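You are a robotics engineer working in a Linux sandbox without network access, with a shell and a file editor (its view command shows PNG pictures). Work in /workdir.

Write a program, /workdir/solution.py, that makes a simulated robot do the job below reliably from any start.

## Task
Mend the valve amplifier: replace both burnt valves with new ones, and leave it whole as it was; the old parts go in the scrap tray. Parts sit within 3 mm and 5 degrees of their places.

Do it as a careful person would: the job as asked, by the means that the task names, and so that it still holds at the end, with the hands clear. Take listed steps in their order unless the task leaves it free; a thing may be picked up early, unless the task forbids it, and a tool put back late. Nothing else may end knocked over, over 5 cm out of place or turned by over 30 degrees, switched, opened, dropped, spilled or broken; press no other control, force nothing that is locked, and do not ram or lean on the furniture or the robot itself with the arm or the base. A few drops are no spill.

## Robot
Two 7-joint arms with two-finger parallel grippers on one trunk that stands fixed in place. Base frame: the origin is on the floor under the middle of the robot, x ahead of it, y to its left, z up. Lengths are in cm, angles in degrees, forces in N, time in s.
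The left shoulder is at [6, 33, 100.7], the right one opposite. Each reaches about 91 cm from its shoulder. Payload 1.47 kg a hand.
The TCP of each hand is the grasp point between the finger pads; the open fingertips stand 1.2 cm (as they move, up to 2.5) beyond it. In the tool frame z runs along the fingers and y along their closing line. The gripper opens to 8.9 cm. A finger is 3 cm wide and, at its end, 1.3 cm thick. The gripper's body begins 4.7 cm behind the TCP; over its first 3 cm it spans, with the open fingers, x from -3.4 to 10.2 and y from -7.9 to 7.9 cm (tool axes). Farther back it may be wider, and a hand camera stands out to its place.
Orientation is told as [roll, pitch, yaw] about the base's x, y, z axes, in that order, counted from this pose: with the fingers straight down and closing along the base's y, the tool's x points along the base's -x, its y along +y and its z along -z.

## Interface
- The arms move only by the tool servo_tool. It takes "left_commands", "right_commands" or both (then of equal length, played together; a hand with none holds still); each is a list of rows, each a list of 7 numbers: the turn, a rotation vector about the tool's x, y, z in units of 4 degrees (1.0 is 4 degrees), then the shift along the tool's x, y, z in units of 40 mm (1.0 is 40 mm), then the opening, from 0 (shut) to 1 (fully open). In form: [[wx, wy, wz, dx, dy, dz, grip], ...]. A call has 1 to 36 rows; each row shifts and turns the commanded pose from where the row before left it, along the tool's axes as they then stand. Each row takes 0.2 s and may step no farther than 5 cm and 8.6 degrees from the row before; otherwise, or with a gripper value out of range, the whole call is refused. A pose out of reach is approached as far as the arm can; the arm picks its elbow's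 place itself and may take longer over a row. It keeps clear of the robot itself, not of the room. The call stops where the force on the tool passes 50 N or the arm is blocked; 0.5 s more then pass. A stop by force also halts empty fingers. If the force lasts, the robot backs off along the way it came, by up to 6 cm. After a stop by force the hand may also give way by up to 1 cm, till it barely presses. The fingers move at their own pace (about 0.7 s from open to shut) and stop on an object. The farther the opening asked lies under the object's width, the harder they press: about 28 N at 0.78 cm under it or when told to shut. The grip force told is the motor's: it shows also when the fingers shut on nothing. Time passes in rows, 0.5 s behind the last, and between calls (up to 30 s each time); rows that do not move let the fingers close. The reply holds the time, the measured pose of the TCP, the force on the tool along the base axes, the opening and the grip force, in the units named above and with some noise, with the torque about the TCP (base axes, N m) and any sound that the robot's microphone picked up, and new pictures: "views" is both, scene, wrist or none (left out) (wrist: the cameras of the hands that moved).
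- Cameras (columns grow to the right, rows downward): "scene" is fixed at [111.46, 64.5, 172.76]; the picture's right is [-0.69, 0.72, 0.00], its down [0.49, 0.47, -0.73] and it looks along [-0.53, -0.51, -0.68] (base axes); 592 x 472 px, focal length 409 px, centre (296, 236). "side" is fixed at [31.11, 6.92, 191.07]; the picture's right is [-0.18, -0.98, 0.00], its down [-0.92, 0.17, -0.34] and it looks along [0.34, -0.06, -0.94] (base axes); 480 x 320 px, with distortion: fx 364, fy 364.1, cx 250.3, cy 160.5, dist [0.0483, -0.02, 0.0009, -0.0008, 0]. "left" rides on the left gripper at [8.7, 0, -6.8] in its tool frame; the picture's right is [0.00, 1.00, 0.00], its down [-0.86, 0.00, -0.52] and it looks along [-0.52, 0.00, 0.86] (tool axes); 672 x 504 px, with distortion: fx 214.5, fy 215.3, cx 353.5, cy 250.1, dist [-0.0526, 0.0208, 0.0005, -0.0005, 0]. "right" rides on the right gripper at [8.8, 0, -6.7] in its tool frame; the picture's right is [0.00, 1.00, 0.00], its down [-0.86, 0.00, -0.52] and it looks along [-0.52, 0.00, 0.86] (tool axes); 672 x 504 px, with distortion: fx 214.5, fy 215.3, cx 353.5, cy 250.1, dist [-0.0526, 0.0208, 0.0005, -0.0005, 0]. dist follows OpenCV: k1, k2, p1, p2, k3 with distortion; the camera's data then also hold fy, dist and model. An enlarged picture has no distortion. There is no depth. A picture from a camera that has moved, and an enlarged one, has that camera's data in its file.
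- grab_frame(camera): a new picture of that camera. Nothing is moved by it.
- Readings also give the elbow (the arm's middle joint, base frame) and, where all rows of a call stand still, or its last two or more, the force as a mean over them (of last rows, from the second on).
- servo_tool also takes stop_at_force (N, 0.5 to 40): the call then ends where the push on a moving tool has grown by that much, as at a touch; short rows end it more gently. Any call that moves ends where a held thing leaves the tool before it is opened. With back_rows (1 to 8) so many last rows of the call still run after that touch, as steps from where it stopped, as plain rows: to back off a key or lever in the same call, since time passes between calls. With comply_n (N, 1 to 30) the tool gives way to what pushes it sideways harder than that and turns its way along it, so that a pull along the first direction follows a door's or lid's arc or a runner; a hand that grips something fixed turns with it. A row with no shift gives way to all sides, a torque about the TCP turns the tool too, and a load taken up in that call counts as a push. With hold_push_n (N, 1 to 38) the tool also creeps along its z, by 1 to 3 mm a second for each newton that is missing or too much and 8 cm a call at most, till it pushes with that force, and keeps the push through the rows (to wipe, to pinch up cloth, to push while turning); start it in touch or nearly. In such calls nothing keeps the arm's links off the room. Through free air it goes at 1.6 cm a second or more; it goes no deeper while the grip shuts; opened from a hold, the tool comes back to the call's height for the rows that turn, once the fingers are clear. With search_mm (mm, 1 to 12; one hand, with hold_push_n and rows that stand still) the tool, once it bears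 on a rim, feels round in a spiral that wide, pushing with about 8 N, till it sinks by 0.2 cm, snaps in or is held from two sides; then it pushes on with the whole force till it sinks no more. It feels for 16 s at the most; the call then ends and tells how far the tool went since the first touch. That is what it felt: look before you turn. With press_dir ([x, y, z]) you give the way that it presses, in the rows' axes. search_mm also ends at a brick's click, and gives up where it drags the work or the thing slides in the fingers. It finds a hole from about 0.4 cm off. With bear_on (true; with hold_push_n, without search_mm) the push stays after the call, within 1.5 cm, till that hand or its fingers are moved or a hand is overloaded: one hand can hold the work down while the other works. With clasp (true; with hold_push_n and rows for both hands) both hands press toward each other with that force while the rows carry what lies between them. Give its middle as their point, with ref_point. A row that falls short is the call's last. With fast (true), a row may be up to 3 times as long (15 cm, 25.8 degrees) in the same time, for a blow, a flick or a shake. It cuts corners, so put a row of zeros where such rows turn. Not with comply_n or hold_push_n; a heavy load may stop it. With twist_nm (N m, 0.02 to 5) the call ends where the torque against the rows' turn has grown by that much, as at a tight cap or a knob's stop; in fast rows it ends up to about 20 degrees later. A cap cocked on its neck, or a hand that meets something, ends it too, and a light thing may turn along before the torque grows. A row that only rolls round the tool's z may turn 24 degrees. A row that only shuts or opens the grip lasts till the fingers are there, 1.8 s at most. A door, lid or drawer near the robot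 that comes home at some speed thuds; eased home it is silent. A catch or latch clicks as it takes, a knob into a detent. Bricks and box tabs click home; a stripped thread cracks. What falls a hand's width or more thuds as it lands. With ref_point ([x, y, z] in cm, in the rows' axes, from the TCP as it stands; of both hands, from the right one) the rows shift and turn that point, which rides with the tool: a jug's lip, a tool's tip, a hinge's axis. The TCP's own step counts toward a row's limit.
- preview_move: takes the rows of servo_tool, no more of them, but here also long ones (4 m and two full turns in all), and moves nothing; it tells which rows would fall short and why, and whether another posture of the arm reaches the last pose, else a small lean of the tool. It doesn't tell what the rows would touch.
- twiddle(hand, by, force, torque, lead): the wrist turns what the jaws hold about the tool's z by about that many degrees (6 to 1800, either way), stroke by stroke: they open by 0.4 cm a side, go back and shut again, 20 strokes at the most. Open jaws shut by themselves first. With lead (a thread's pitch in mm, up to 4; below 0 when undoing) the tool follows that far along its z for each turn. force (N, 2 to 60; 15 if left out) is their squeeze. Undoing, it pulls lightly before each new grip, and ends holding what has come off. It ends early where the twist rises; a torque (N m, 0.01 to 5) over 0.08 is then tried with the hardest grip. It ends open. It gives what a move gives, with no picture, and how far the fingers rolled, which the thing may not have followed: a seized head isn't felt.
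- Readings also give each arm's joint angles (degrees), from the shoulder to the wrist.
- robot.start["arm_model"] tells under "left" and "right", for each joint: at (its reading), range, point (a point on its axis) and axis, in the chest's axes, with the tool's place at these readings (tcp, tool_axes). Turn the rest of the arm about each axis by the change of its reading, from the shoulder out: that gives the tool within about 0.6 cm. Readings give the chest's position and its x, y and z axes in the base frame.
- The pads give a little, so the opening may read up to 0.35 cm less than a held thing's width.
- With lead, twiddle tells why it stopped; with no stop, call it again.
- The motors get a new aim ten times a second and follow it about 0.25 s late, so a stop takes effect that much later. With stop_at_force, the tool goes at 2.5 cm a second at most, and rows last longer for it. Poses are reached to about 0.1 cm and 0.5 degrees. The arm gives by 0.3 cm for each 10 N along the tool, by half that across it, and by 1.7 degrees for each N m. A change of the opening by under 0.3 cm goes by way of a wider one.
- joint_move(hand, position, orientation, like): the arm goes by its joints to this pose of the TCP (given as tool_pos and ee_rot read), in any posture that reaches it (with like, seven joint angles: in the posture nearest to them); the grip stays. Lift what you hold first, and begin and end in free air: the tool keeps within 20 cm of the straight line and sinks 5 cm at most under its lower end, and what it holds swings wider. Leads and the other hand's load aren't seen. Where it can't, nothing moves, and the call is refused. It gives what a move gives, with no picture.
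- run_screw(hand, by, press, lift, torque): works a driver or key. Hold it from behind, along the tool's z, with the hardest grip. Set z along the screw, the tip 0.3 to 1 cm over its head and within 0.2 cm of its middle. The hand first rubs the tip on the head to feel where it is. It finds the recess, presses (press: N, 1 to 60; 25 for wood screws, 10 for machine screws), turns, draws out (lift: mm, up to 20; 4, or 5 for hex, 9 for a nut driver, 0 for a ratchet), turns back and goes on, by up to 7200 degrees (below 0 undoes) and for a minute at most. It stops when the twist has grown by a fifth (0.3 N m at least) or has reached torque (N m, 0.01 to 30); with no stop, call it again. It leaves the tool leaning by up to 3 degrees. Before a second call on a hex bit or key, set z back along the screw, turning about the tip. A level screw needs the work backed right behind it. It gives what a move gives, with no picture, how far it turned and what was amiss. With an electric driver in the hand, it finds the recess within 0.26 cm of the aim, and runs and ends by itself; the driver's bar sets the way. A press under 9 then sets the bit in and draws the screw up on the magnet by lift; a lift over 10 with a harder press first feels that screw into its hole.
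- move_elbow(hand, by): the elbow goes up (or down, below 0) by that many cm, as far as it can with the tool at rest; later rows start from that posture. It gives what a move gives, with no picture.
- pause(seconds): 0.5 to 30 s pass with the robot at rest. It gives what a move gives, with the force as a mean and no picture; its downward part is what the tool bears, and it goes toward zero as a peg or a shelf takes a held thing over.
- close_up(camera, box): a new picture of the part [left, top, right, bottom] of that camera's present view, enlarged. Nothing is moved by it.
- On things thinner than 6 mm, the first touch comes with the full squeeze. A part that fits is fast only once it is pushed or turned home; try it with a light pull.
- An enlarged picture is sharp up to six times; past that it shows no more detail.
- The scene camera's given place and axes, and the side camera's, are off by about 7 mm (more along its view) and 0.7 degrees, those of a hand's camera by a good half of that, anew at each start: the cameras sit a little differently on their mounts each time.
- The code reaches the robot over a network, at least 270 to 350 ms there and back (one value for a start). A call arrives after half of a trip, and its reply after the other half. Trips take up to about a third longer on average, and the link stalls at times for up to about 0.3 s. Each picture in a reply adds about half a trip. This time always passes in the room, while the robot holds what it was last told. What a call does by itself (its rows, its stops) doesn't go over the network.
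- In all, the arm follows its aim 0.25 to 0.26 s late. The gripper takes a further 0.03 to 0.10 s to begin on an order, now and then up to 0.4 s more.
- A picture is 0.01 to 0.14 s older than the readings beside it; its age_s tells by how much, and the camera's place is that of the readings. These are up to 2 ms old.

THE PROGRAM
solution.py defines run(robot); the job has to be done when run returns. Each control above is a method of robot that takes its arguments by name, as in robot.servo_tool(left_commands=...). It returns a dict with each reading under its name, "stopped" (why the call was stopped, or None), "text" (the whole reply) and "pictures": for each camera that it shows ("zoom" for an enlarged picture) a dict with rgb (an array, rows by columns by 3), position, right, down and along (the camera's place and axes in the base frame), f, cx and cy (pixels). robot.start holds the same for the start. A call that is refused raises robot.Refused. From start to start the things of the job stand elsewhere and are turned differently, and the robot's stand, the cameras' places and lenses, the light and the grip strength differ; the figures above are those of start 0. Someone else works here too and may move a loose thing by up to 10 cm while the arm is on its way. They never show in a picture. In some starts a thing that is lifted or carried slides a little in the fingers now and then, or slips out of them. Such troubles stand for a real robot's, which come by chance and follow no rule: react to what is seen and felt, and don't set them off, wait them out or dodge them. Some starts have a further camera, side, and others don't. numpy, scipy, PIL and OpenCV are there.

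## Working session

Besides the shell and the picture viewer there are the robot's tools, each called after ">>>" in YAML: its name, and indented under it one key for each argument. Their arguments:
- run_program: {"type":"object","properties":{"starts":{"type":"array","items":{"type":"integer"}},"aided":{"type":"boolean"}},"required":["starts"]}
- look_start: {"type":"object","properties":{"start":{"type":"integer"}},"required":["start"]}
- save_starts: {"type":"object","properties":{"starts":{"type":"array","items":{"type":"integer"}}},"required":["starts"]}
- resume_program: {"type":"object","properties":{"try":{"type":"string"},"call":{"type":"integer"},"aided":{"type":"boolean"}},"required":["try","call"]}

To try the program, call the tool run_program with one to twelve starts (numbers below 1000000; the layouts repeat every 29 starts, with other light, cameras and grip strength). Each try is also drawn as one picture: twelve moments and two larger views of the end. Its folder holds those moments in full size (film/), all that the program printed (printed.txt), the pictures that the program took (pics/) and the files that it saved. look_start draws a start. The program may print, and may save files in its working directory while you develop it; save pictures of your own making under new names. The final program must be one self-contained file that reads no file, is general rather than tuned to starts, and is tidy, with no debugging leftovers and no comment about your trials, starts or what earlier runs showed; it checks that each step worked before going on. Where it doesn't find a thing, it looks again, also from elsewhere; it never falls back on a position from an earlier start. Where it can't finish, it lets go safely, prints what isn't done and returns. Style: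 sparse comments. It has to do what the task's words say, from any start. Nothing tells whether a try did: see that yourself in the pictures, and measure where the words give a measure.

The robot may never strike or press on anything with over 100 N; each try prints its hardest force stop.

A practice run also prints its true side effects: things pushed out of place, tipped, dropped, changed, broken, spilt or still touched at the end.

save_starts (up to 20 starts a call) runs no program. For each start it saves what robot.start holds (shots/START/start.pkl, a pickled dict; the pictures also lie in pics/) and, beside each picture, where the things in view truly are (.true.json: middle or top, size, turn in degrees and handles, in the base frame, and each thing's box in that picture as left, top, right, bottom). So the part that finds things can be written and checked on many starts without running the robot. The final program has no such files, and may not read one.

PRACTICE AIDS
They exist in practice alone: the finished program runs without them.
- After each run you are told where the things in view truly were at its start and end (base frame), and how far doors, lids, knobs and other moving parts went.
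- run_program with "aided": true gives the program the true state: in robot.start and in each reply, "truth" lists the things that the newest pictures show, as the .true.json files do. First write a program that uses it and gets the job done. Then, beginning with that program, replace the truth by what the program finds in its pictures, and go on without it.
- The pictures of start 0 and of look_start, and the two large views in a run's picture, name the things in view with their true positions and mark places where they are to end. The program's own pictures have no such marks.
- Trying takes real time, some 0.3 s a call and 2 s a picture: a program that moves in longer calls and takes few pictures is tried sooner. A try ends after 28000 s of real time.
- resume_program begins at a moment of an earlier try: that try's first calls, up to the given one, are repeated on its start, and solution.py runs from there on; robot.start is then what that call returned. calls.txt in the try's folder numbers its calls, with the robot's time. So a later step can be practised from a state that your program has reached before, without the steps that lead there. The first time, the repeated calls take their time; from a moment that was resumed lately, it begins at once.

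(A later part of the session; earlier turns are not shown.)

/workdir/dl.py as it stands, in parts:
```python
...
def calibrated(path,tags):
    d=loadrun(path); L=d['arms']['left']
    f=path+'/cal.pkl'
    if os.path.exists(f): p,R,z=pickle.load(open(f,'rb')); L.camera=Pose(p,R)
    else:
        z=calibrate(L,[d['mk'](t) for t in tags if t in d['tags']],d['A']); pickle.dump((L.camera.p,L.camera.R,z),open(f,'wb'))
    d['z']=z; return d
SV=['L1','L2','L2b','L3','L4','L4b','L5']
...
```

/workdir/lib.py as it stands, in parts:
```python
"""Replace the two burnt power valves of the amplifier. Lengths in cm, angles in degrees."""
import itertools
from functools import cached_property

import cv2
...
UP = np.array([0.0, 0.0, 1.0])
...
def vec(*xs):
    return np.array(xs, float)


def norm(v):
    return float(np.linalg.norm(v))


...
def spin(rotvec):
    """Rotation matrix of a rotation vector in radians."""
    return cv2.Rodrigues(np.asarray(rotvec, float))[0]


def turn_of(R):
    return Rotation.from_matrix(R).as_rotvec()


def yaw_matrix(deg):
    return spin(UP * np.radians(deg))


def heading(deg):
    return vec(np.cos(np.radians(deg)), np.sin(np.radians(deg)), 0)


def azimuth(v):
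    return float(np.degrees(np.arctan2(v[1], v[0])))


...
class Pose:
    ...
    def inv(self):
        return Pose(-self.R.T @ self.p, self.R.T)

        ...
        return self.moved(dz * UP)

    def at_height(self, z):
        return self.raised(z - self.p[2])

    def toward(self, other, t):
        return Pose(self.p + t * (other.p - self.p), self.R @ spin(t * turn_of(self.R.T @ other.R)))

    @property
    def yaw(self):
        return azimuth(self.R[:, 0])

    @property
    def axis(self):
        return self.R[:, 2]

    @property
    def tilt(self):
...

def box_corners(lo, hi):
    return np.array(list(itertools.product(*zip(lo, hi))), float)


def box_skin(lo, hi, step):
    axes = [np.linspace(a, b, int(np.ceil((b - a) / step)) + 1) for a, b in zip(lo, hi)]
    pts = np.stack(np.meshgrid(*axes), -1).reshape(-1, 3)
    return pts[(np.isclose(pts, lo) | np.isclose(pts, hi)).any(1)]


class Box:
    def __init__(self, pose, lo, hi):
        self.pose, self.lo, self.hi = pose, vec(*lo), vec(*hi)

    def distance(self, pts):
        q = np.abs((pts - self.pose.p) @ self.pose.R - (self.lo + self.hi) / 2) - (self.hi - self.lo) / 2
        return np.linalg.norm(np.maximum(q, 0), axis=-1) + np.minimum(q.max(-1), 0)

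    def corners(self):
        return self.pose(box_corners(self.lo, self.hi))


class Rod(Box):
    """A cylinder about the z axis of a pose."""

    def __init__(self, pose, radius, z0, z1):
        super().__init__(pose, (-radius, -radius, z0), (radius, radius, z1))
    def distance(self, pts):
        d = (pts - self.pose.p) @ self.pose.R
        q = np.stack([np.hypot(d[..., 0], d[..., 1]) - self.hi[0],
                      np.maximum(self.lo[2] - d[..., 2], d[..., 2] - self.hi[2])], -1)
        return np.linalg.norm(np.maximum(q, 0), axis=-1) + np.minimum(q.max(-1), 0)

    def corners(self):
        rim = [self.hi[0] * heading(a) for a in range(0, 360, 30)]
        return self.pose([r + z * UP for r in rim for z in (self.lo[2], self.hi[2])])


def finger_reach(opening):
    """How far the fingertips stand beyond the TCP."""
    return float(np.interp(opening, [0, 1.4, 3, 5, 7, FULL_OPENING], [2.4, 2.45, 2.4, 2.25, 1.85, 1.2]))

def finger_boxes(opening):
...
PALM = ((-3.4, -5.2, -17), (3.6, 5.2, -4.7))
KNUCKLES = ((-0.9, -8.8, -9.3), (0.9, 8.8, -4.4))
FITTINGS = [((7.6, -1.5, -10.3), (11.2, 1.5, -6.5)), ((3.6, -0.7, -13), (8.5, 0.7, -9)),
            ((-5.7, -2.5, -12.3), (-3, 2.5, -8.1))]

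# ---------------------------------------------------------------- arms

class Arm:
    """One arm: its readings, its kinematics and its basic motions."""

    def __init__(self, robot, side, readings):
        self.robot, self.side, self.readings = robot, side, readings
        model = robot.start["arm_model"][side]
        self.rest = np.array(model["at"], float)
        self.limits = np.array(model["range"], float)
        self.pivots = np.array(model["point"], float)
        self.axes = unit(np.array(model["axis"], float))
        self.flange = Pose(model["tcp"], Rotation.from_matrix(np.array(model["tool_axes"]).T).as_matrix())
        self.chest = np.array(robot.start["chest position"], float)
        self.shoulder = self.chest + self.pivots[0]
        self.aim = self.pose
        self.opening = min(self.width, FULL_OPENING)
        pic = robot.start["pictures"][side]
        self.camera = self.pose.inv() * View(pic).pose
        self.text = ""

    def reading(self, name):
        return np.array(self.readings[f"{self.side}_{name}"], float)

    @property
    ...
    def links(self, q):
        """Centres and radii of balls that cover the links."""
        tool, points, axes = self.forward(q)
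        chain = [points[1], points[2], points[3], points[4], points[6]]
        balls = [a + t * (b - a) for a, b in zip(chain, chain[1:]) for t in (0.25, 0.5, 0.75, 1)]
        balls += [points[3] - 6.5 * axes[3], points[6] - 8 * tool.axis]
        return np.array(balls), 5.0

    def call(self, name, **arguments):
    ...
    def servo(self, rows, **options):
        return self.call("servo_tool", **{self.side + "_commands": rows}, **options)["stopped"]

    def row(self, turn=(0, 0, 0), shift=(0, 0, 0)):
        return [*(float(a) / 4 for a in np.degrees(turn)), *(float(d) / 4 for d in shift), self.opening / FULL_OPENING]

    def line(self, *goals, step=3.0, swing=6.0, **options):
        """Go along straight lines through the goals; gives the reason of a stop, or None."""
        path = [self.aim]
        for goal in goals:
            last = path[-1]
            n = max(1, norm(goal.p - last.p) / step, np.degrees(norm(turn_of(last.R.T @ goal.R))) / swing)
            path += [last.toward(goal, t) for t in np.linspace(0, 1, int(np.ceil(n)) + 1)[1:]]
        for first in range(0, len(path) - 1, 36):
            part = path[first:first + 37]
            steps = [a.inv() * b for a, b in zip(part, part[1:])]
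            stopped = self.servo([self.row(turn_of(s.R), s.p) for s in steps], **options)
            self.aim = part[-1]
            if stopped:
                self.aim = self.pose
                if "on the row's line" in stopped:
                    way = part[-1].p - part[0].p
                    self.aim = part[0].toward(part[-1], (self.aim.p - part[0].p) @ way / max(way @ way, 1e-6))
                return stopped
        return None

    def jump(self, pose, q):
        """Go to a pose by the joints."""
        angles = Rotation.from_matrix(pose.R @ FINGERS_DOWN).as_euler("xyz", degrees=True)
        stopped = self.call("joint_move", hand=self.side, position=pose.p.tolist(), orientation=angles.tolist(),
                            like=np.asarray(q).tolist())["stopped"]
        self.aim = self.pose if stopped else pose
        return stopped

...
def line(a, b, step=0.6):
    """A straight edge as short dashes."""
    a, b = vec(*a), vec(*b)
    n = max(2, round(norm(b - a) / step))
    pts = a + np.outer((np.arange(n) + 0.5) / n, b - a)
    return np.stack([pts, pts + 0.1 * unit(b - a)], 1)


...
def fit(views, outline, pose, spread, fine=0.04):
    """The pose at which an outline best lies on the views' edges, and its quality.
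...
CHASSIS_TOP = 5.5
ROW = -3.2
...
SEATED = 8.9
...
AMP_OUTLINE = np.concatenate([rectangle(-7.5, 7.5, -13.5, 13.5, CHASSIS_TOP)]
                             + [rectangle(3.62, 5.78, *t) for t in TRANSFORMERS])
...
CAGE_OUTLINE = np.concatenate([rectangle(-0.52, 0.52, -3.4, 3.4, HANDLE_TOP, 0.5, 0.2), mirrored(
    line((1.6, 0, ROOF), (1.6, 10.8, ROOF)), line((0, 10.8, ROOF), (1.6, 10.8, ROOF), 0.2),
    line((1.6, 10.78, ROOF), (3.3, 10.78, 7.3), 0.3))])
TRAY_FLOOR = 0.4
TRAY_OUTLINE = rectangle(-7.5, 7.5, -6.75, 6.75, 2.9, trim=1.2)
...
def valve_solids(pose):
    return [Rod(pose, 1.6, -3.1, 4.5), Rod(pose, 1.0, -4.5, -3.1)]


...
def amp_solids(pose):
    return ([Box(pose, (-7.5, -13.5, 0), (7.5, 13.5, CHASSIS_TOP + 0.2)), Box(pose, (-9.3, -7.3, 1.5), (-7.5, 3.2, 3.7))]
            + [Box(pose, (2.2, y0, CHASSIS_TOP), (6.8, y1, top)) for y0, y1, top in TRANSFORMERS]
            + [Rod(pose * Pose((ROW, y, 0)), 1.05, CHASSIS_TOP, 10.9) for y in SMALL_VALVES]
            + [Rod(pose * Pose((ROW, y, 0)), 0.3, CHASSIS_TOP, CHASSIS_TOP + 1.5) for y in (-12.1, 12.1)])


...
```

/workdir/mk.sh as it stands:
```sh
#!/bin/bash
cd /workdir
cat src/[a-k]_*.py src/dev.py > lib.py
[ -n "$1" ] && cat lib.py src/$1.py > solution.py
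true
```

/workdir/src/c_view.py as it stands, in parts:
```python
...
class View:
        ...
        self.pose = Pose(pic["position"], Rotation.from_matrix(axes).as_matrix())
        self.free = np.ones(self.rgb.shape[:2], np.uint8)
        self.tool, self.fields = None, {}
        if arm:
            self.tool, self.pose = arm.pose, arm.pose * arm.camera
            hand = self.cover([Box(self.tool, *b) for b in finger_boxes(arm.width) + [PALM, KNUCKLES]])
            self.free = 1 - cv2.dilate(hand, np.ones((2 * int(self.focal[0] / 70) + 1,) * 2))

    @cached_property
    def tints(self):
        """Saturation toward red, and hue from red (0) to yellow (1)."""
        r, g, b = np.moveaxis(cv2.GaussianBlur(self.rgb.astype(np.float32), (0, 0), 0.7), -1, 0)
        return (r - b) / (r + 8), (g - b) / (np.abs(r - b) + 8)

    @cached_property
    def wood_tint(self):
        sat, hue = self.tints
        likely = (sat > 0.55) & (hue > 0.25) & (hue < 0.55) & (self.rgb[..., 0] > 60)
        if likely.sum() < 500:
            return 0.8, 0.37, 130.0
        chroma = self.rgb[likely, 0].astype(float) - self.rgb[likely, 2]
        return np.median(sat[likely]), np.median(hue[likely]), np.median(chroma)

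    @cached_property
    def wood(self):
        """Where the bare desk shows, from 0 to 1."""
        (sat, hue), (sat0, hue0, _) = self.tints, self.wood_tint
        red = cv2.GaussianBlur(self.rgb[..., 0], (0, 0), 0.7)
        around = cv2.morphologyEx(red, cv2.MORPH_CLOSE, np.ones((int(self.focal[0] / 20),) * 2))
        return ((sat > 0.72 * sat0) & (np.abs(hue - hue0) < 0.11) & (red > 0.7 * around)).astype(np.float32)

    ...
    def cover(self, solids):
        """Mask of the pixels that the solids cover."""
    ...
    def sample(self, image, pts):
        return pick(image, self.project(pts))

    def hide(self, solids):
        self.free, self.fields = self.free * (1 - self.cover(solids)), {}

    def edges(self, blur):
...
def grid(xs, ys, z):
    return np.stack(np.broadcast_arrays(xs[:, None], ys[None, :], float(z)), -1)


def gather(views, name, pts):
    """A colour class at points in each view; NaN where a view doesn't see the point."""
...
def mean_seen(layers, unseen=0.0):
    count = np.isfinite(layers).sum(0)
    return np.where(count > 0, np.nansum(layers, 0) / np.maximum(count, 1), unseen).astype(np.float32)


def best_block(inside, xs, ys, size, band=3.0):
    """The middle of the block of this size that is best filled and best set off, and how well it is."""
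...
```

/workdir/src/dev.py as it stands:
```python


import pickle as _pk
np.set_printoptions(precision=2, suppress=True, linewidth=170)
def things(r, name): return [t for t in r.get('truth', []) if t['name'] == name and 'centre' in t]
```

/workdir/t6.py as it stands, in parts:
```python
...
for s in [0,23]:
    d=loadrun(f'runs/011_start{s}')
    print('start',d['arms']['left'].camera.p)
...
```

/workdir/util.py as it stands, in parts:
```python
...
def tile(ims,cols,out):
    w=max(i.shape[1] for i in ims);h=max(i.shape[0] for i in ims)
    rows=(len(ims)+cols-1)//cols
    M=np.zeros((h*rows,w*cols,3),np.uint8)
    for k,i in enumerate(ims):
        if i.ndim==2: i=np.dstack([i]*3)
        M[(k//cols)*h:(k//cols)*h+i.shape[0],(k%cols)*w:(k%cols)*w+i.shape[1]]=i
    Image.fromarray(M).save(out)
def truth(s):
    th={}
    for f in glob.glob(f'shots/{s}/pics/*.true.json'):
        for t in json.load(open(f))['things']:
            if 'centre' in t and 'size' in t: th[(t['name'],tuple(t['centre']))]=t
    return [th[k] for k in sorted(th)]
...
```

View /workdir/v/m1.png

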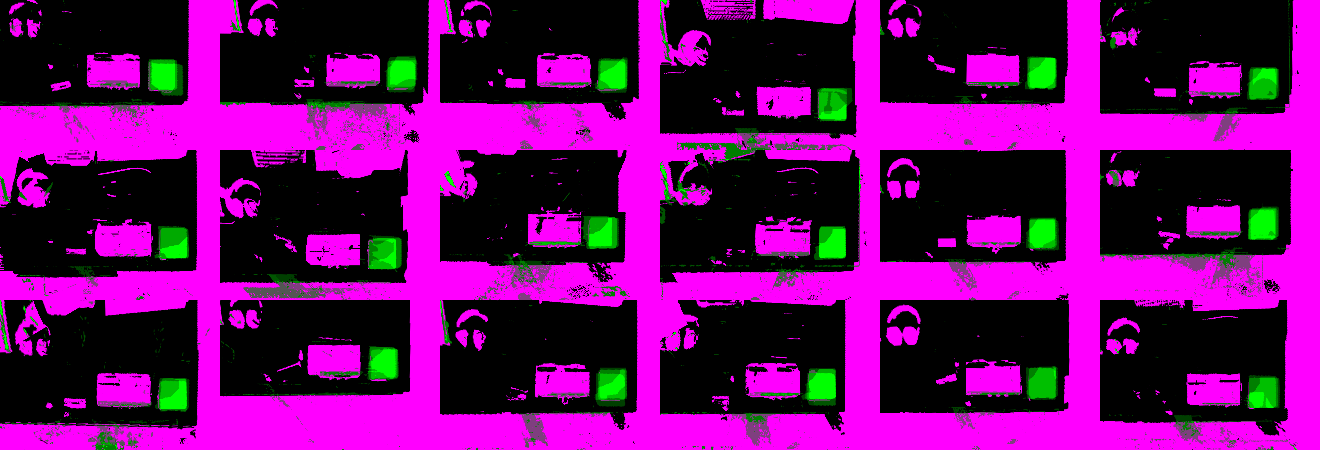

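```bash
cd /workdir && python3 - <<'E'
s=open('/workdir/src/c_view.py').read()
i=s.index("    @cached_property\n    def grey"); j=s.index("    @cached_property\n    def red")
s=s[:i]+'''    @cached_property
    def odd(self):
        """Where something small is darker or greyer than what is around it, from 0 to 1."""
        image = cv2.GaussianBlur(self.rgb.astype(np.float32), (0, 0), 0.7)
        kernel = np.ones((int(self.focal[0] / 6),) * 2)
        drops = [1 - layer / cv2.morphologyEx(layer, cv2.MORPH_CLOSE, kernel)
                 for layer in (image[..., 0] + 10, np.maximum(image[..., 0] - image[..., 2], 0) + 15)]
        return np.clip((np.maximum(*drops) - 0.25) / 0.35, 0, 1)

'''+s[j:]
s=s.replace("return 0.8, 0.37, 130.0","return 0.8, 0.37").replace("        chroma = self.rgb[likely, 0].astype(float) - self.rgb[likely, 2]\n","").replace(", np.median(chroma)","").replace("(sat0, hue0, _)","(sat0, hue0)")
open('/workdir/src/c_view.py','w').write(s)
E
./mk.sh
cat > t15.py <<'E'
from dl import *
ims=[]
def lying(p,az): return Pose(p,yaw_matrix(az)@spin([0,np.radians(92),0]))
for s in [0,1,7,23]:
    d=calibrated(f'runs/011_start{s}',SV); A=d['A']; z=d['z']
    vs=[d['mk'](t) for t in ['L1','L2','L2b','L3','L4b','L5']]
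    t=time.time()
    cageo=CAGE_OUTLINE+vec(ROW,0,CHASSIS_TOP)
    P,q=fit(vs[:4],np.concatenate([AMP_OUTLINE,cageo]),Pose(vec(A[0]+2,A[1]-1,z)),(4,4,0,0,0,15),0.05); print(s,'amp',P.p-A,round(P.yaw,2),round(q,2),round(time.time()-t,1))
    xs,ys=A[0]+np.arange(-20,22,.4),A[1]+np.arange(-40,75,.4)
    G=grid(xs,ys,z+2)
    o=gather(vs,'odd',G); m=cv2.GaussianBlur(mean_seen(o),(0,0),1.5)
    w=np.nansum(gather(vs,'wood',grid(xs,ys,z)),0); w2=np.nansum(gather(vs,'wood',grid(xs,ys,z+1.5)),0)
    ims+=[(np.clip(x,0,1)*255).astype(np.uint8)[::-1,::-1].repeat(2,0).repeat(2,1) for x in (m,w/3,w2/3)]
    pk=np.argwhere((m==ndimage.maximum_filter(m,11))&(m>0.5))
    tr=[t['centre'] for t in util.truth(s) if t['name']=='power valve']; print('  truth',tr)
    for i,j in pk:
        p=G[i,j]
        if min(b.distance(p) for b in amp_solids(P))<1.2: continue
        t=time.time()
        S,qs=fit(vs,valve_outline,Pose(vec(p[0],p[1],z+4.5)),(1.5,1.5,0,0,0,0),0.07); t1=time.time()-t
        Ly,ql=max((fit(vs,valve_outline,lying(vec(p[0],p[1],z+1.55)+k*heading(a),a),(0,1.5,3,50,0,0),0.07) for a in (0,90,180,270) for k in (1,)),key=lambda r:r[1])
        print('  ',p[:2],round(m[i,j],2),'stand',S.p[:2],round(qs,2),'lie',Ly.p[:2],round(azimuth(Ly.axis)),round(ql,2),round(t1,1),round(time.time()-t,1))
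util.tile(ims,3,'v/m1.png')
E
python3 t15.py
```

```text
0 amp [-0.02 -0.01 -0.01] -0.03 0.47 6.9
  truth [[62.2, 29.2, 79.5], [65.0, 18.0, 76.6]]
   [ 51.4 -32. ] 0.68 stand [ 52.24 -32.59] 0.06 lie [ 52.07 -29.54] 91 0.17 1.4 5.0
   [ 51.4 -26. ] 0.52 stand [ 52.4  -26.07] 0.12 lie [ 52.06 -23.84] 92 0.16 1.0 6.0
   [52.2 27.6] 0.65 stand [52.12 27.76] 0.1 lie [52.07 29.1 ] 15 0.17 1.4 5.4
   [ 53.4 -22. ] 0.51 stand [ 52.99 -22.43] 0.13 lie [ 52.11 -22.6 ] -94 0.17 0.7 3.9
   [54.2 20.8] 0.57 stand [54.61 21.44] 0.11 lie [54.68 19.86] 21 0.17 0.6 4.1
   [ 54.6 -19.2] 0.55 stand [ 55.86 -18.29] 0.06 lie [ 55.   -17.58] -86 0.17 0.7 3.9
   [ 60.6 -18.4] 0.53 stand [ 61.12 -18.58] 0.07 lie [ 60.22 -16.76] -81 0.18 0.7 3.8
   [62.2 29.2] 0.96 stand [62.2  29.17] 0.56 lie [62.9  29.51] 167 0.11 0.6 3.8
   [63.4 18. ] 0.98 stand [62.11 18.34] 0.03 lie [65.04 18.01] -5 0.41 0.7 4.5
   [ 64.6 -32.8] 0.65 stand [ 63.97 -32.9 ] 0.04 lie [ 64.42 -33.74] -83 0.16 1.0 6.0
   [ 66.6 -19.2] 0.6 stand [ 66.55 -19.25] 0.09 lie [ 64.84 -18.64] 168 0.15 0.9 4.1
   [67.8 18. ] 0.93 stand [66.46 17.75] 0.02 lie [65.8  17.98] -5 0.17 0.9 6.2
   [73.  26.8] 0.7 stand [73.46 27.28] 0.02 lie [72.67 29.44] 79 0.08 1.2 7.3
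   [78.6 45.2] 0.69 stand [78.06 45.01] 0.14 lie [82.6  44.16] 30 0.12 1.5 6.6
   [79.4 72.8] 0.84 stand [78.67 71.63] 0.06 lie [77.95 70.8 ] 71 0.24 0.8 6.7
   [79.8 40.8] 0.86 stand [78.76 40.03] 0.13 lie [82.99 39.82] 19 0.12 1.4 7.5
   [79.8 66.4] 0.82 stand [80.81 66.16] 0.08 lie [78.3  70.29] 67 0.22 1.3 6.4
   [79.8 70. ] 0.82 stand [80.58 70.52] 0.08 lie [78.6  70.99] 61 0.23 1.0 4.2
   [81.  46.8] 0.68 stand [80.96 46.07] 0.12 lie [84.27 45.77] 39 0.14 0.6 3.5
   [81.  56.4] 0.78 stand [80.4  57.12] 0.15 lie [80.85 59.5 ] 92 0.18 0.6 3.9
1 amp [-0.01  0.03  0.08] 0.04 0.48 6.3
  truth [[47.1, 15.3, 79.5], [60.2, 11.0, 79.5]]
   [47.4 15.6] 0.9 stand [47.08 15.21] 0.51 lie [47.26 17.71] 82 0.12 1.6 7.2
   [ 50.6 -34. ] 0.52 stand [ 50.78 -33.48] 0.1 lie [ 49.54 -32.  ] -82 0.18 1.1 6.5
   [ 51.4 -42. ] 0.63 stand [ 49.95 -41.58] 0.07 lie [ 50.68 -39.78] 105 0.14 1.1 6.7
   [53.8  9.2] 0.53 stand [54.4   9.43] 0.12 lie [54.02  7.93] -2 0.17 1.1 7.0
   [53.8 16.4] 0.51 stand [53.69 16.5 ] 0.13 lie [53.99 17.9 ] -179 0.17 1.0 7.1
   [ 55.  -28.8] 0.55 stand [ 54.22 -27.51] 0.05 lie [ 54.43 -25.52] 106 0.15 1.2 6.7
   [60.2 11.2] 0.95 stand [60.13 11.01] 0.53 lie [61.1  11.46] 177 0.12 1.1 4.7
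   [ 60.6 -28.4] 0.62 stand [ 60.45 -28.4 ] 0.08 lie [ 60.15 -26.61] -87 0.17 0.8 4.2
   [ 63. -48.] 0.53 stand [ 63.04 -47.53] 0.03 lie [ 60.07 -47.14] 168 0.1 0.7 4.1
   [ 64.6 -42.4] 0.64 stand [ 64.16 -43.35] 0.03 lie [ 64.32 -40.4 ] -89 0.14 0.7 4.2
   [ 68.2 -29.6] 0.59 stand [ 67.36 -30.56] 0.1 lie [ 67.59 -32.77] -93 0.17 0.6 4.0
   [73.  17.2] 0.7 stand [74.   16.78] 0.01 lie [73.75 17.39] -120 0.08 0.7 4.3
   [78.6 35.2] 0.7 stand [78.19 35.09] 0.16 lie [82.6 34.8] 40 0.1 0.6 3.7
   [79.4 30.4] 0.86 stand [78.38 28.9 ] 0.12 lie [82.76 29.98] 19 0.12 0.7 4.2
   [79.4 52. ] 0.85 stand [80.61 52.03] 0.14 lie [80.65 49.74] -93 0.2 0.7 4.3
   [79.4 58.8] 0.86 stand [80.66 58.94] 0.09 lie [77.9  59.65] 68 0.22 0.7 3.9
   [81.  46.8] 0.92 stand [80.3  47.06] 0.12 lie [80.76 50.34] 90 0.17 0.6 3.5
7 amp [-0.04  0.    0.05] 0.2 0.5 3.9
  truth [[40.5, 35.5, 79.5], [43.9, 18.1, 79.5]]
   [ 36. -22.] 0.53 stand [ 37.24 -21.12] 0.13 lie [ 34.56 -20.12] -84 0.15 0.9 3.8
   [ 36.4 -32.4] 0.61 stand [ 37.81 -32.47] 0.08 lie [ 36.06 -32.75] -94 0.14 0.6 3.3
   [40.8 35.6] 0.94 stand [40.47 35.53] 0.53 lie [39.3  37.27] 125 0.14 0.8 3.5
   [ 41.2 -18.8] 0.53 stand [ 41.16 -18.29] 0.04 lie [ 42.38 -15.75] 83 0.18 0.6 3.3
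   [ 44.  -38.4] 0.54 stand [ 44.2  -37.73] 0.04 lie [ 44.11 -38.02] 156 0.11 0.6 3.4
   [44.4 18.4] 0.92 stand [43.85 18.07] 0.55 lie [45.12 17.14] 165 0.12 0.5 3.2
   [ 47.6 -18.8] 0.81 stand [ 48.34 -18.97] 0.12 lie [ 48.78 -15.94] 75 0.15 0.6 4.2
   [49.2 20.8] 0.51 stand [49.45 20.64] 0.11 lie [48.72 19.64] 156 0.13 1.1 7.9
   [51.2 27.2] 0.62 stand [51.25 27.48] 0.09 lie [52.59 25.85] 69 0.18 0.5 3.3
   [58.4 27.2] 0.68 stand [58.83 26.04] 0.04 lie [57.23 28.01] 74 0.1 0.5 3.3
   [63.6 37.6] 0.72 stand [63.72 38.61] 0.15 lie [65.08 40.99] 57 0.15 0.6 3.4
   [64.4 40.8] 0.72 stand [64.37 39.46] 0.17 lie [65.08 40.99] 56 0.15 0.6 3.4
   [64.8 64.4] 0.82 stand [65.8  64.63] 0.06 lie [63.3  66.96] 100 0.16 0.6 3.5
   [64.8 68.4] 0.82 stand [65.18 69.77] 0.06 lie [63.3  70.87] 72 0.19 0.6 3.3
   [64.8 72.8] 0.83 stand [64.7  73.95] 0.05 lie [64.25 72.65] 66 0.21 0.6 3.3
   [65.6 47.2] 0.79 stand [64.47 45.7 ] 0.17 lie [69.6 45.7] 30 0.19 0.6 3.3
   [65.6 56.4] 0.79 stand [65.24 57.1 ] 0.11 lie [67.76 57.5 ] 35 0.22 0.6 3.4
   [66.4 36.4] 0.69 stand [65.58 36.23] 0.19 lie [69.77 37.21] 1 0.18 0.6 3.3
   [66.4 59.6] 0.81 stand [66.74 58.58] 0.07 lie [65.82 59.5 ] -93 0.19 0.6 3.5
23 amp [-0.09  0.01  0.11] 0.04 0.48 3.9
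  truth [[28.6, -8.4, 79.5], [34.8, 31.1, 79.5]]
   [ 19.8 -20.2] 0.62 stand [ 18.9  -19.75] 0.05 lie [ 20.22 -21.46] -89 0.13 0.8 3.8
   [19.8  4.6] 0.81 stand [19.48  4.47] 0.05 lie [21.37  5.87] 6 0.11 0.6 3.4
   [19.8 12.2] 0.53 stand [19.1  13.54] 0.05 lie [21.36 11.7 ] -3 0.11 0.6 3.5
   [19.8 17. ] 0.57 stand [19.1 17.8] 0.03 lie [21.31 17.43] 3 0.08 0.6 3.4
   [19.8 35.4] 0.71 stand [18.52 36.24] 0.05 lie [20.61 36.85] 94 0.11 0.6 3.6
   [ 21.  -12.2] 0.66 stand [ 21.8  -12.58] 0.06 lie [ 20.89 -14.72] -101 0.11 0.6 3.4
   [22.2 -2.6] 0.94 stand [22.91 -2.7 ] 0.08 lie [20.9  -3.62] -99 0.09 0.6 3.4
   [23.4  8.6] 0.53 stand [23.8   9.23] 0.04 lie [21.41  7.48] 6 0.1 0.6 3.4
   [27.8 -8.6] 0.65 stand [28.51 -8.32] 0.4 lie [ 27.51 -11.08] -93 0.1 0.6 3.5
   [ 31.4 -36.6] 0.72 stand [ 32.15 -36.67] 0.06 lie [ 31.61 -34.79] -102 0.16 0.6 3.6
   [33.8 14.6] 0.6 stand [34.45 15.02] 0.08 lie [33.98 13.32] 6 0.19 0.6 3.3
   [33.8 21.4] 0.63 stand [33.88 21.59] 0.09 lie [33.93 22.9 ] 1 0.17 0.5 3.3
   [ 35.  -23.8] 0.52 stand [ 36.13 -23.05] 0.04 lie [ 35.35 -21.8 ] -93 0.15 0.6 3.6
   [35. 31.] 0.97 stand [34.79 31.05] 0.49 lie [32.63 32.03] 160 0.14 0.6 3.8
   [ 35.4 -43.4] 0.7 stand [ 35.48 -42.66] 0.02 lie [ 34.07 -42.11] -109 0.13 0.7 3.7
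   [ 41.4 -21.8] 0.64 stand [ 40.64 -21.27] 0.1 lie [ 39.9  -20.87] -96 0.17 0.7 3.9
   [ 44.6 -25.8] 0.62 stand [ 44.29 -25.9 ] 0.07 lie [ 43.92 -26.08] -79 0.12 0.7 3.9
   [ 49.  -17.4] 0.67 stand [ 49.35 -18.17] 0.04 lie [ 45.76 -17.7 ] 178 0.16 0.7 3.7
   [ 49.4 -13. ] 0.77 stand [ 48.8 -13.3] 0.06 lie [ 48.51 -11.7 ] -99 0.18 0.6 3.6
   [53.4 22.2] 0.64 stand [54.39 21.11] 0.03 lie [54.9  22.28] 90 0.08 0.6 3.5
   [59.8 35. ] 0.84 stand [59.51 34.83] 0.17 lie [60.66 36.88] 58 0.14 0.6 3.6
   [59.8 41.8] 0.77 stand [59.53 41.  ] 0.18 lie [63.52 42.59] 21 0.16 0.6 3.7
   [59.8 65. ] 0.87 stand [60.76 65.03] 0.03 lie [58.35 64.07] -100 0.2 1.0 5.4
   [61.4 51.8] 0.98 stand [60.22 52.49] 0.15 lie [62.3  51.41] 25 0.21 1.0 5.2
```

View /workdir/v/m1.png

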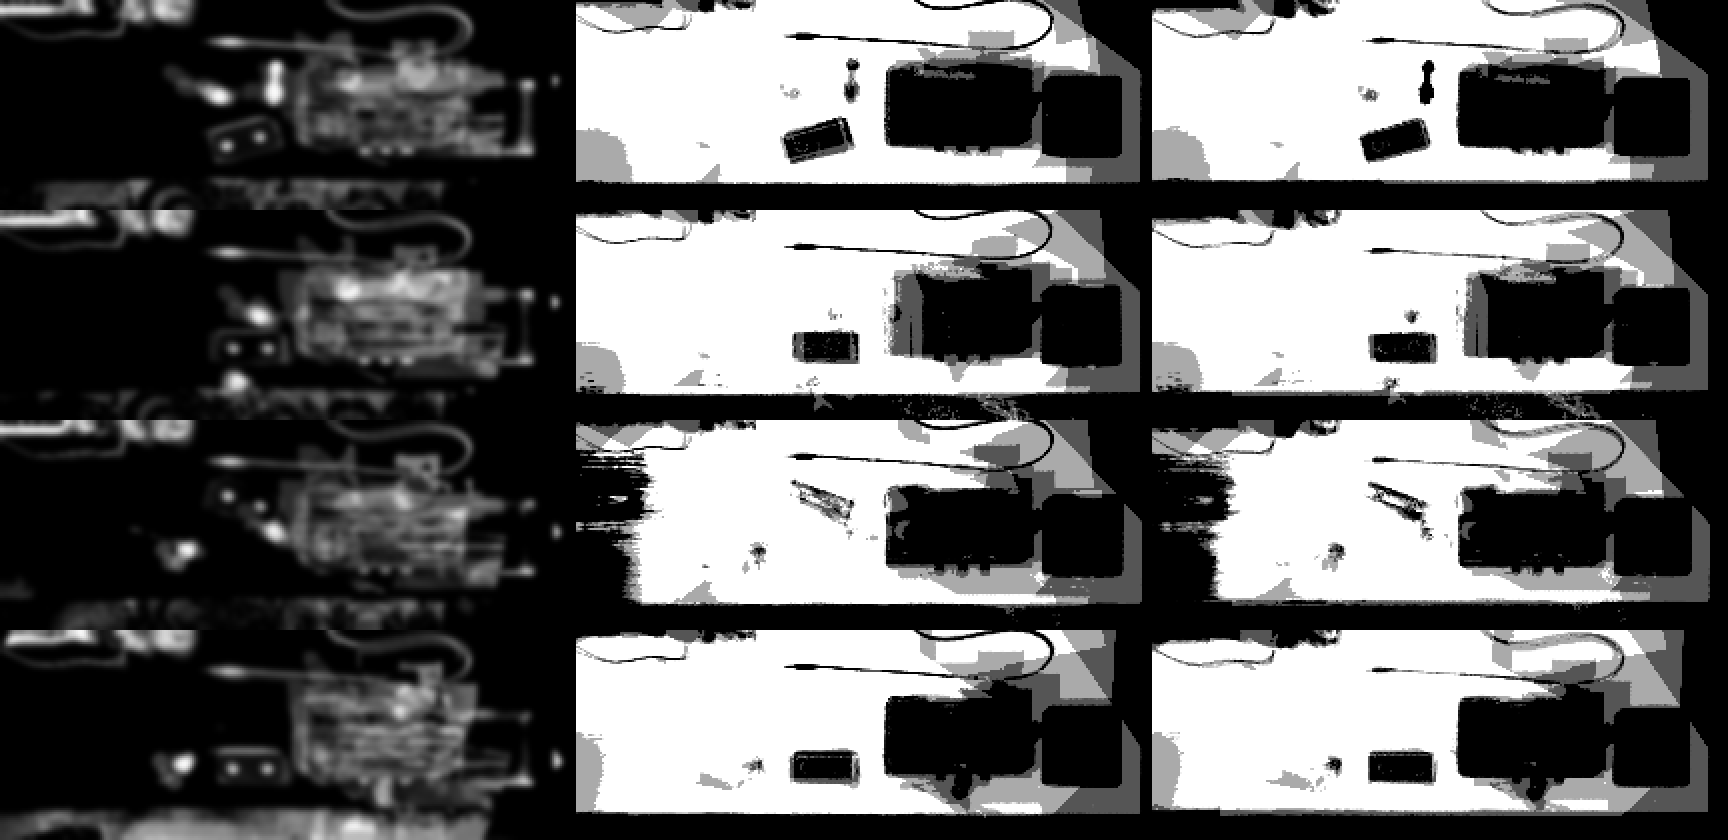

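```bash
cd /workdir && python3 - <<'E'
s=open('/workdir/src/c_view.py').read()
s=s.replace('''        likely = (sat > 0.55) & (hue > 0.25) & (hue < 0.55) & (self.rgb[..., 0] > 60)
        if likely.sum() < 500:
            return 0.8, 0.37
        return np.median(sat[likely]), np.median(hue[likely])''','''        likely = (sat > 0.55) & (hue > 0.25) & (hue < 0.5) & (self.rgb[..., 0] > 60) & (self.rgb[..., 0] < 240)
        if likely.sum() < 500:
            return 0.8, 0.37, 180.0
        return np.median(sat[likely]), np.median(hue[likely]), np.median(self.rgb[likely, 0])''')
s=s.replace("(sat0, hue0)","(sat0, hue0, _)")
s=s.replace('''        return ((sat > 0.72 * sat0) & (np.abs(hue - hue0) < 0.11) & (red > 0.7 * around)).astype(np.float32)''',
'''        glare = np.clip((red - 235.0) / 12, 0, 1)
        warm = (sat > (0.72 - 0.5 * glare) * sat0) & (hue > hue0 - 0.12) & (hue < hue0 + 0.1 + 0.4 * glare)
        return (warm & (red > 0.7 * around)).astype(np.float32)''')
s=s.replace('''    def hide(self, solids):
        self.free, self.fields = self.free * (1 - self.cover(solids)), {}
''','''    def without(self, solids):
        """The same picture, with what the solids cover left out."""
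        view = copy.copy(self)
        view.free, view.fields = self.free * (1 - cv2.dilate(self.cover(solids), np.ones((5, 5)))), {}
        return view
''')
open('/workdir/src/c_view.py','w').write(s)

s=open('/workdir/src/a_geom.py').read()
s=s.replace("import itertools\nfrom functools import cached_property\n","import copy\nimport itertools\nfrom functools import cached_property, lru_cache\n")
i=s.index("def box_skin"); j=s.index("class Box:")
s=s[:i]+s[j:]
s=s.replace('''        return self.pose(box_corners(self.lo, self.hi))
''','''        return self.pose(box_corners(self.lo, self.hi))

    def skin(self):
        axes = [np.linspace(a, b, int(np.ceil(b - a)) + 1) for a, b in zip(self.lo, self.hi)]
        pts = np.stack(np.meshgrid(*axes), -1).reshape(-1, 3)
        return self.pose(pts[(np.isclose(pts, self.lo) | np.isclose(pts, self.hi)).any(1)])
''')
s=s.replace('''        return self.pose([r + z * UP for r in rim for z in (self.lo[2], self.hi[2])])
''','''        return self.pose([r + z * UP for r in rim for z in (self.lo[2], self.hi[2])])

    def skin(self):
        low, high = self.corners()[::2], self.corners()[1::2]
        return np.concatenate([low + t * (high - low) for t in np.linspace(0, 1, int(self.hi[2] - self.lo[2]) + 2)])
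''')
s=s.replace('''    @property
    def yaw(self):''','''    def turn_to(self, other):
        return np.degrees(norm(turn_of(self.R.T @ other.R)))

    @property
    def yaw(self):''')
s=s.replace('''def box_corners''','''ORIGIN = Pose((0, 0, 0))


def upright(p, yaw=0.0):
    return Pose(p, yaw_matrix(yaw))


def box_corners''')
s+='''

@lru_cache(maxsize=None)
def hand_skin(opening):
    return np.concatenate([Box(ORIGIN, *b).skin() for b in finger_boxes(opening) + [PALM, KNUCKLES] + FITTINGS])


def finger_drop(lean):
    """How far the shut fingers' lowest corner lies under the TCP."""
    return 2.45 * np.cos(np.radians(lean)) + 1.5 * abs(np.sin(np.radians(lean)))
'''
open('/workdir/src/a_geom.py','w').write(s)

s=open('/workdir/src/b_arm.py').read()
s=s.replace('''        self.text = ""
''','''        self.text = ""
        self.load = self.held = None
        self.outward = np.sign(self.shoulder[1])
        self.elbow_room = max(self.swing(self.joints) + 0.3, 14.0)
''')
s=s.replace('''        balls += [points[3] - 6.5 * axes[3], points[6] - 8 * tool.axis]
        return np.array(balls), 5.0
''','''        return np.array(balls + [points[3] - 6.5 * axes[3], points[6] - 8 * tool.axis])

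    def swing(self, q):
        """How far the links stand out sideways beyond the shoulder."""
        return ((self.links(q)[:, 1] - self.shoulder[1]) * self.outward).max() + LINK_RADIUS
''')
s=s.replace('"""Centres and radii of balls that cover the links."""','"""Centres of balls that cover the links."""')
s=s.replace("# ---------------------------------------------------------------- arms\n","# ---------------------------------------------------------------- arms\n\nLINK_RADIUS = 5.0\n\n")
i=s.index("    def line(self"); j=s.index("    def jump(")
s=s[:i]+'''    def line(self, *goals, step=3.0, **options):
        """Go along straight lines through the goals; gives the reason of a stop, or None."""
        path = [self.aim]
        for goal in goals:
            last = path[-1]
            n = max(1, norm(goal.p - last.p) / step, last.turn_to(goal) / 6)
            path += [last.toward(goal, t) for t in np.linspace(0, 1, int(np.ceil(n)) + 1)[1:]]
        for first in range(0, len(path) - 1, 36):
            part = path[first:first + 37]
            steps = [a.inv() * b for a, b in zip(part, part[1:])]
            stopped = self.servo([self.row(turn_of(s.R), s.p) for s in steps], **options)
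            self.aim = part[-1]
            if stopped or norm(self.aim.p - self.pose.p) > 0.5 or self.aim.turn_to(self.pose) > 1.5:
                self.aim = self.pose
                return stopped or ("fell short" if norm(part[-1].p - self.pose.p) > 1.5 else None)
        return None

    def settle(self, goal):
        """Go to a pose nearby, and take up most of what is left over."""
        self.line(goal, step=1.5)
        if norm(goal.p - self.pose.p) > 0.08 or goal.turn_to(self.pose) > 0.3:
            self.line(self.aim.toward(self.aim * self.pose.inv() * goal, 0.8))
            self.aim = goal

    def press(self, force, **options):
        """Push straight down."""
        down = (self.pose.R.T @ -UP).tolist()
        self.servo([self.row()] * 3, hold_push_n=force, press_dir=down, **options)
        self.aim = self.pose

'''+s[j:]
open('/workdir/src/b_arm.py','w').write(s)
E
cat > src/g_bench.py <<'E'


# ---------------------------------------------------------------- the bench

class Part:
    def __init__(self, name, pose, outline, shape):
        self.name, self.pose, self.outline, self.shape = name, pose, outline, shape
        self.skin = np.concatenate([s.skin() for s in shape(ORIGIN)])
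        self.on_amp = self.in_hand = self.lost = False

    @property
    def solids(self):
        return self.shape(self.pose)

    @property
    def corners(self):
        return np.concatenate([s.corners() for s in self.solids])


def valve_part(name, pose):
    return Part(name, pose, valve_outline, valve_solids)


def lying(p, az):
    """A valve on its side with its top toward az."""
    return Pose(p, yaw_matrix(az) @ spin((0, np.radians(92), 0)))


def paleness(views, pose):
    """How milky the top of a valve's glass is, against the desk's brightness."""
    pts = pose([(0, 0, z) for z in (1.6, 2.2, 2.8, 3.4)])
    return float(np.median([v.sample(v.rgb, pts).min(-1) / v.wood_tint[2] for v in views]))


class Bench:
    """What is known of the desk and the things on it."""

    CELL = 0.5
    XS, YS = np.arange(15, 100, CELL), np.arange(-60, 95, CELL)
    TRUNK = Box(ORIGIN, (-20, -45, 0), (12, 45, 102))

    def __init__(self):
        self.desk = 75.0
        self.amp = self.tray = self.cage = None
        self.burnt, self.new = [], []
        self.bare = np.zeros((len(self.XS), len(self.YS)), bool)
        self.clutter = np.zeros(self.bare.shape, np.float32)

    @property
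    def parts(self):
        return [p for p in [self.amp, self.tray, self.cage] + self.burnt + self.new if p]

    def solids(self, *skip):
        return [s for p in self.parts if p not in skip and not p.in_hand for s in p.solids]

    def lookup(self, layer, pts):
        index = np.round((pts[..., :2] - (self.XS[0], self.YS[0])) / self.CELL).astype(int)
        return layer[np.clip(index[..., 0], 0, len(self.XS) - 1), np.clip(index[..., 1], 0, len(self.YS) - 1)]

    def gap(self, pts, *skip):
        """The least distance from the points to anything on the desk, up to 4 cm."""
        gap = min(4.0, (pts[:, 2] - self.desk - self.lookup(self.clutter, pts)).min())
        for solid in self.solids(*skip) + [self.TRUNK]:
            near = pts[np.abs(pts - solid.middle).max(1) < solid.reach + 4]
            gap = min(gap, solid.distance(near).min(initial=gap))
        return gap

    @property
    def ceiling(self):
        """The height of the tallest thing that the hands pass over."""
        return max([self.desk + 13.5] + [p.corners[:, 2].max() for p in self.parts if not p.in_hand])

    def socket(self, y):
        return self.amp.pose((ROW, y, SEATED))

    @property
    def cage_seat(self):
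        return self.amp.pose * Pose((ROW, 0, CHASSIS_TOP))

    def in_tray(self, p):
        return bool(np.all(np.abs(self.tray.pose.inv()(p)) < (6.5, 5.8, 5.5)))

    def floor_at(self, pts):
        """The height of what a valve would rest on."""
        on_amp, on_tray = (np.all(np.abs(part.pose.inv()(pts)[..., :2]) < half, -1)
                           for part, half in ((self.amp, (7.5, 13.5)), (self.tray, (7.2, 6.4))))
        return self.desk + CHASSIS_TOP * on_amp + TRAY_FLOOR * on_tray

    def shift_amp(self, pose):
        for part in self.parts:
            if part.on_amp:
                part.pose = pose * self.amp.pose.inv() * part.pose
        self.amp.pose = pose

    def spot_amp(self, views):
        """Where the amplifier roughly is, or None."""
        pts = grid(self.XS, self.YS, self.desk + 4)
        bare = np.nan_to_num(np.fmax.reduce(gather(views, "wood", pts)))
        red = mean_seen(gather(views, "red", pts - 2 * UP))
        middle, score = best_block(1 - np.maximum(bare, np.minimum(2 * red, 1)), self.XS, self.YS, (15, 27))
        return middle + self.desk * UP if score > 0.5 else None

    def fit_amp(self, views, middle, with_cage):
        """The amplifier's pose near a rough place, or None."""
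        outline = np.concatenate([AMP_OUTLINE] + [CAGE_OUTLINE + (ROW, 0, CHASSIS_TOP)] * with_cage)
        pose, score = fit(best_views(views, middle), outline, upright((*middle[:2], self.desk)), (5, 5, 0, 0, 0, 40), 0.06)
        note("amp", pose, score)
        return pose if score > 0.3 else None

    def fit_tray(self, views):
        """The tray's pose, or None."""
        red = mean_seen(gather(views, "red", grid(self.XS, self.YS, self.desk + 2)))
        middle, score = best_block(red, self.XS, self.YS, (15, 13.5))
        if score < 0.3:
            return None
        yaw = self.tray.pose.yaw if self.tray else 0
        pose, score = fit(best_views(views, middle), TRAY_OUTLINE, upright(middle + self.desk * UP, yaw), (3, 3, 0, 0, 0, 45), 0.08)
        note("tray", pose, score)
        return pose if score > 0.25 else None

    def find_valves(self, views, middle, radius, known):
        """Yield the poses of valves near a place, the likelier first, leaving out the known parts."""
        pts = grid(self.XS, self.YS, self.desk)
        pts[..., 2] = self.floor_at(pts) + 2
        blobs = cv2.GaussianBlur(mean_seen(gather(views, "odd", pts)), (0, 0), 1.2)
        near_desk = ndimage.uniform_filter(self.bare.astype(float), 17) > 0.3
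        wanted = (near_desk | (pts[..., 2] > self.desk + 2.1)) & (np.linalg.norm((pts - middle)[..., :2], axis=-1) < radius)
        peaks = wanted & (blobs > 0.45) & (blobs == ndimage.maximum_filter(blobs, 9))
        taken = [s for part in known for s in part.solids]
        for p in pts[peaks][np.argsort(-blobs[peaks])][:30]:
            if min((s.distance(p) for s in taken), default=9) < 0.9:
                continue
            near = best_views(views, p)
            sunk = 0.9 if p[2] > self.desk + 5 else 0.0
            pose, score = fit(near, valve_outline, Pose(p + (2.5 - sunk / 2) * UP), (1.6, 1.6, sunk + 0.1, 0, 0, 0), 0.07)
            if score < 0.33:
                sides = [lying(p - 0.45 * UP + k * heading(az), az) for az, k in zip((0, 90, 180, 270), [0.5] * 4)]
                pose, score = max((fit(near, valve_outline, side, (0.2, 1.5, 3.5, 50, 0, 0), 0.07) for side in sides),
                                  key=lambda found: found[1])
            note("candidate", pose, score)
            if score > 0.29:
                taken += valve_solids(pose)
                yield pose

    def map_desk(self, views):
        """Note where the desk is bare, and how tall the other things on it are."""
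        levels = [gather(views, "wood", grid(self.XS, self.YS, self.desk + z)) for z in (0.1, 1.5, 4, 7.5)]
        seen = np.isfinite(levels[0]).sum(0) >= 2
        self.bare[seen] = (np.nansum(levels[0], 0) >= np.minimum(2, 0.5 * np.isfinite(levels[0]).sum(0)) - 0.3)[seen]
        ground = grid(self.XS, self.YS, self.desk + 1.5)
        known = np.min([s.distance(ground) for s in self.solids()], 0)
        self.bare |= known < 0.8
        regions, _ = ndimage.label(ndimage.binary_opening(self.bare, iterations=3))
        desk = np.zeros(seen.shape, np.uint8)
        cv2.fillConvexPoly(desk, cv2.convexHull(cv2.findNonZero((regions > 0).astype(np.uint8))), 1)
        filled = ~self.bare & ndimage.binary_erosion(desk, iterations=3)
        height = 0.8 * filled
        for level, top in zip(levels[1:], (3, 6.5, 12)):
            filled = ndimage.binary_opening(filled & ~(np.fmax.reduce(level) > 0.5), np.ones((3, 3)))
            height[filled & ((known > 5) | (top <= 3))] = top
        self.clutter[seen] = ndimage.maximum_filter(height, 3)[seen]

    def free_spots(self, part, pose, near):
        """Places on the bare desk for a part held as in pose, the better first."""
        ground = grid(self.XS, self.YS, self.desk + 1.5)
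        room = np.minimum(ndimage.distance_transform_edt(ndimage.median_filter(self.bare, 2)) * self.CELL,
                          np.min([s.distance(ground) for s in self.solids(part)], 0))
        glass = np.min([np.full(room.shape, 9.0)] + [v.solids[0].distance(ground) for v in self.new if v is not part], 0)
        spots = grid(self.XS[::4], self.YS[::4], self.desk).reshape(-1, 3)
        footprint = spots[:, None] + (part.skin @ pose.R.T)[::3]
        room, glass = self.lookup(room, footprint).min(1), self.lookup(glass, footprint).min(1)
        score = np.minimum(room, 5) + 0.4 * glass - 0.05 * np.linalg.norm((spots - near)[:, :2], axis=1)
        return [spots[k] for k in np.argsort(-score)[:40] if room[k] > 1.2]


def best_views(views, point, count=4):
    """The views that show a point from nearest."""
    def cost(view):
        ray = point - view.pose.p
        return norm(ray) + 100 * (view.sample(view.free, point) == 0 or ray @ view.pose.axis < 5)
    return sorted(views, key=cost)[:count]
E
python3 - <<'E'
s=open('/workdir/src/a_geom.py').read()
s=s.replace('''        self.pose, self.lo, self.hi = pose, vec(*lo), vec(*hi)
''','''        self.pose, self.lo, self.hi = pose, vec(*lo), vec(*hi)
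        self.middle, self.reach = pose((self.lo + self.hi) / 2), norm(self.hi - self.lo) / 2
''')
open('/workdir/src/a_geom.py','w').write(s)
E
cat >> src/dev.py <<'E'
def note(tag, pose=None, *more):
    w='' if pose is None else '%s yaw %.1f tilt %.1f az %.0f' % (pose.p, pose.yaw, pose.tilt, azimuth(pose.axis))
    print('   #', tag, w, *[round(float(m), 2) if isinstance(m, (float, np.floating)) else m for m in more])
E
./mk.sh
cat > t16.py <<'E'
from dl import *
import lib
lib.note=lambda *a: None
ims=[]
for s in [0,1,7,23]:
    d=calibrated(f'runs/011_start{s}',SV); A=d['A']
    vs=[d['mk'](t) for t in ['L1','L2','L2b','L3','L4b','L5']]; r0=d['mk']('R0')
    b=Bench(); b.desk=d['z']; t=time.time()
    m=b.spot_amp(vs); P=b.fit_amp(vs,m,True); b.amp=Part('amp',P,AMP_OUTLINE,amp_solids); t1=time.time()-t
    T=b.fit_tray(vs+[r0]); b.tray=Part('tray',T,TRAY_OUTLINE,tray_solids); b.cage=Part('cage',b.cage_seat,CAGE_OUTLINE,cage_solids)
    b.map_desk(vs+[r0]); t2=time.time()-t
    for p in itertools.islice(b.find_valves(vs,A,70,b.parts),2):
        b.new.append(valve_part('new',p)); print('  ',p.p,round(p.tilt),round(paleness(best_views(vs,p.p),p),2))
    t3=time.time()-t
    b.map_desk(vs+[r0]); sp=b.free_spots(b.cage,ORIGIN,A)
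    print(s,P.p-A,T.p-A,round(T.yaw,1),'spot',sp[0]-A,len(sp),np.round([t1,t2,t3,time.time()-t],1))
    im=np.dstack([b.clutter*20,b.bare*120,b.clutter*0]).astype(np.uint8)
    for part in b.parts:
        i=np.round((part.pose(part.skin)[:,:2]-(b.XS[0],b.YS[0]))/.5).astype(int); im[i[:,0],i[:,1],2]=255
    i=np.round(((b.cage.skin+sp[0])[:,:2]-(b.XS[0],b.YS[0]))/.5).astype(int); im[i[:,0],i[:,1]]=255
    ims.append(im[::-1,::-1].repeat(2,0).repeat(2,1))
util.tile(ims,2,'v/m1.png')
E
python3 t16.py
```

```text
Traceback (most recent call last):
  File "/workdir/t16.py", line 9, in <module>
    m=b.spot_amp(vs); P=b.fit_amp(vs,m,True); b.amp=Part('amp',P,AMP_OUTLINE,amp_solids); t1=time.time()-t
                        ~~~~~~~~~^^^^^^^^^^^
  File "/workdir/lib.py", line 809, in fit_amp
    pose, score = fit(best_views(views, middle), outline, upright((*middle[:2], self.desk)), (5, 5, 0, 0, 0, 40), 0.06)
                      ~~~~~~~~~~^^^^^^^^^^^^^^^
  File "/workdir/lib.py", line 884, in best_views
    return sorted(views, key=cost)[:count]
           ~~~~~~^^^^^^^^^^^^^^^^^
  File "/workdir/lib.py", line 883, in cost
    return norm(ray) + 100 * (view.sample(view.free, point) == 0 or ray @ view.pose.axis < 5)
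                              ~~~~~~~~~~~^^^^^^^^^^^^^^^^^^
  File "/workdir/lib.py", line 441, in sample
    return pick(image, self.project(pts))
  File "/workdir/lib.py", line 484, in pick
    return values[:len(flat)].reshape(*np.shape(uv)[:-1], *image.shape[2:])
           ~~~~~~~~~~~~~~~~~~~~~~~~~~^^^^^^^^^^^^^^^^^^^^^^^^^^^^^^^^^^^^^^
TypeError: reshape() takes exactly 1 argument (0 given)
```

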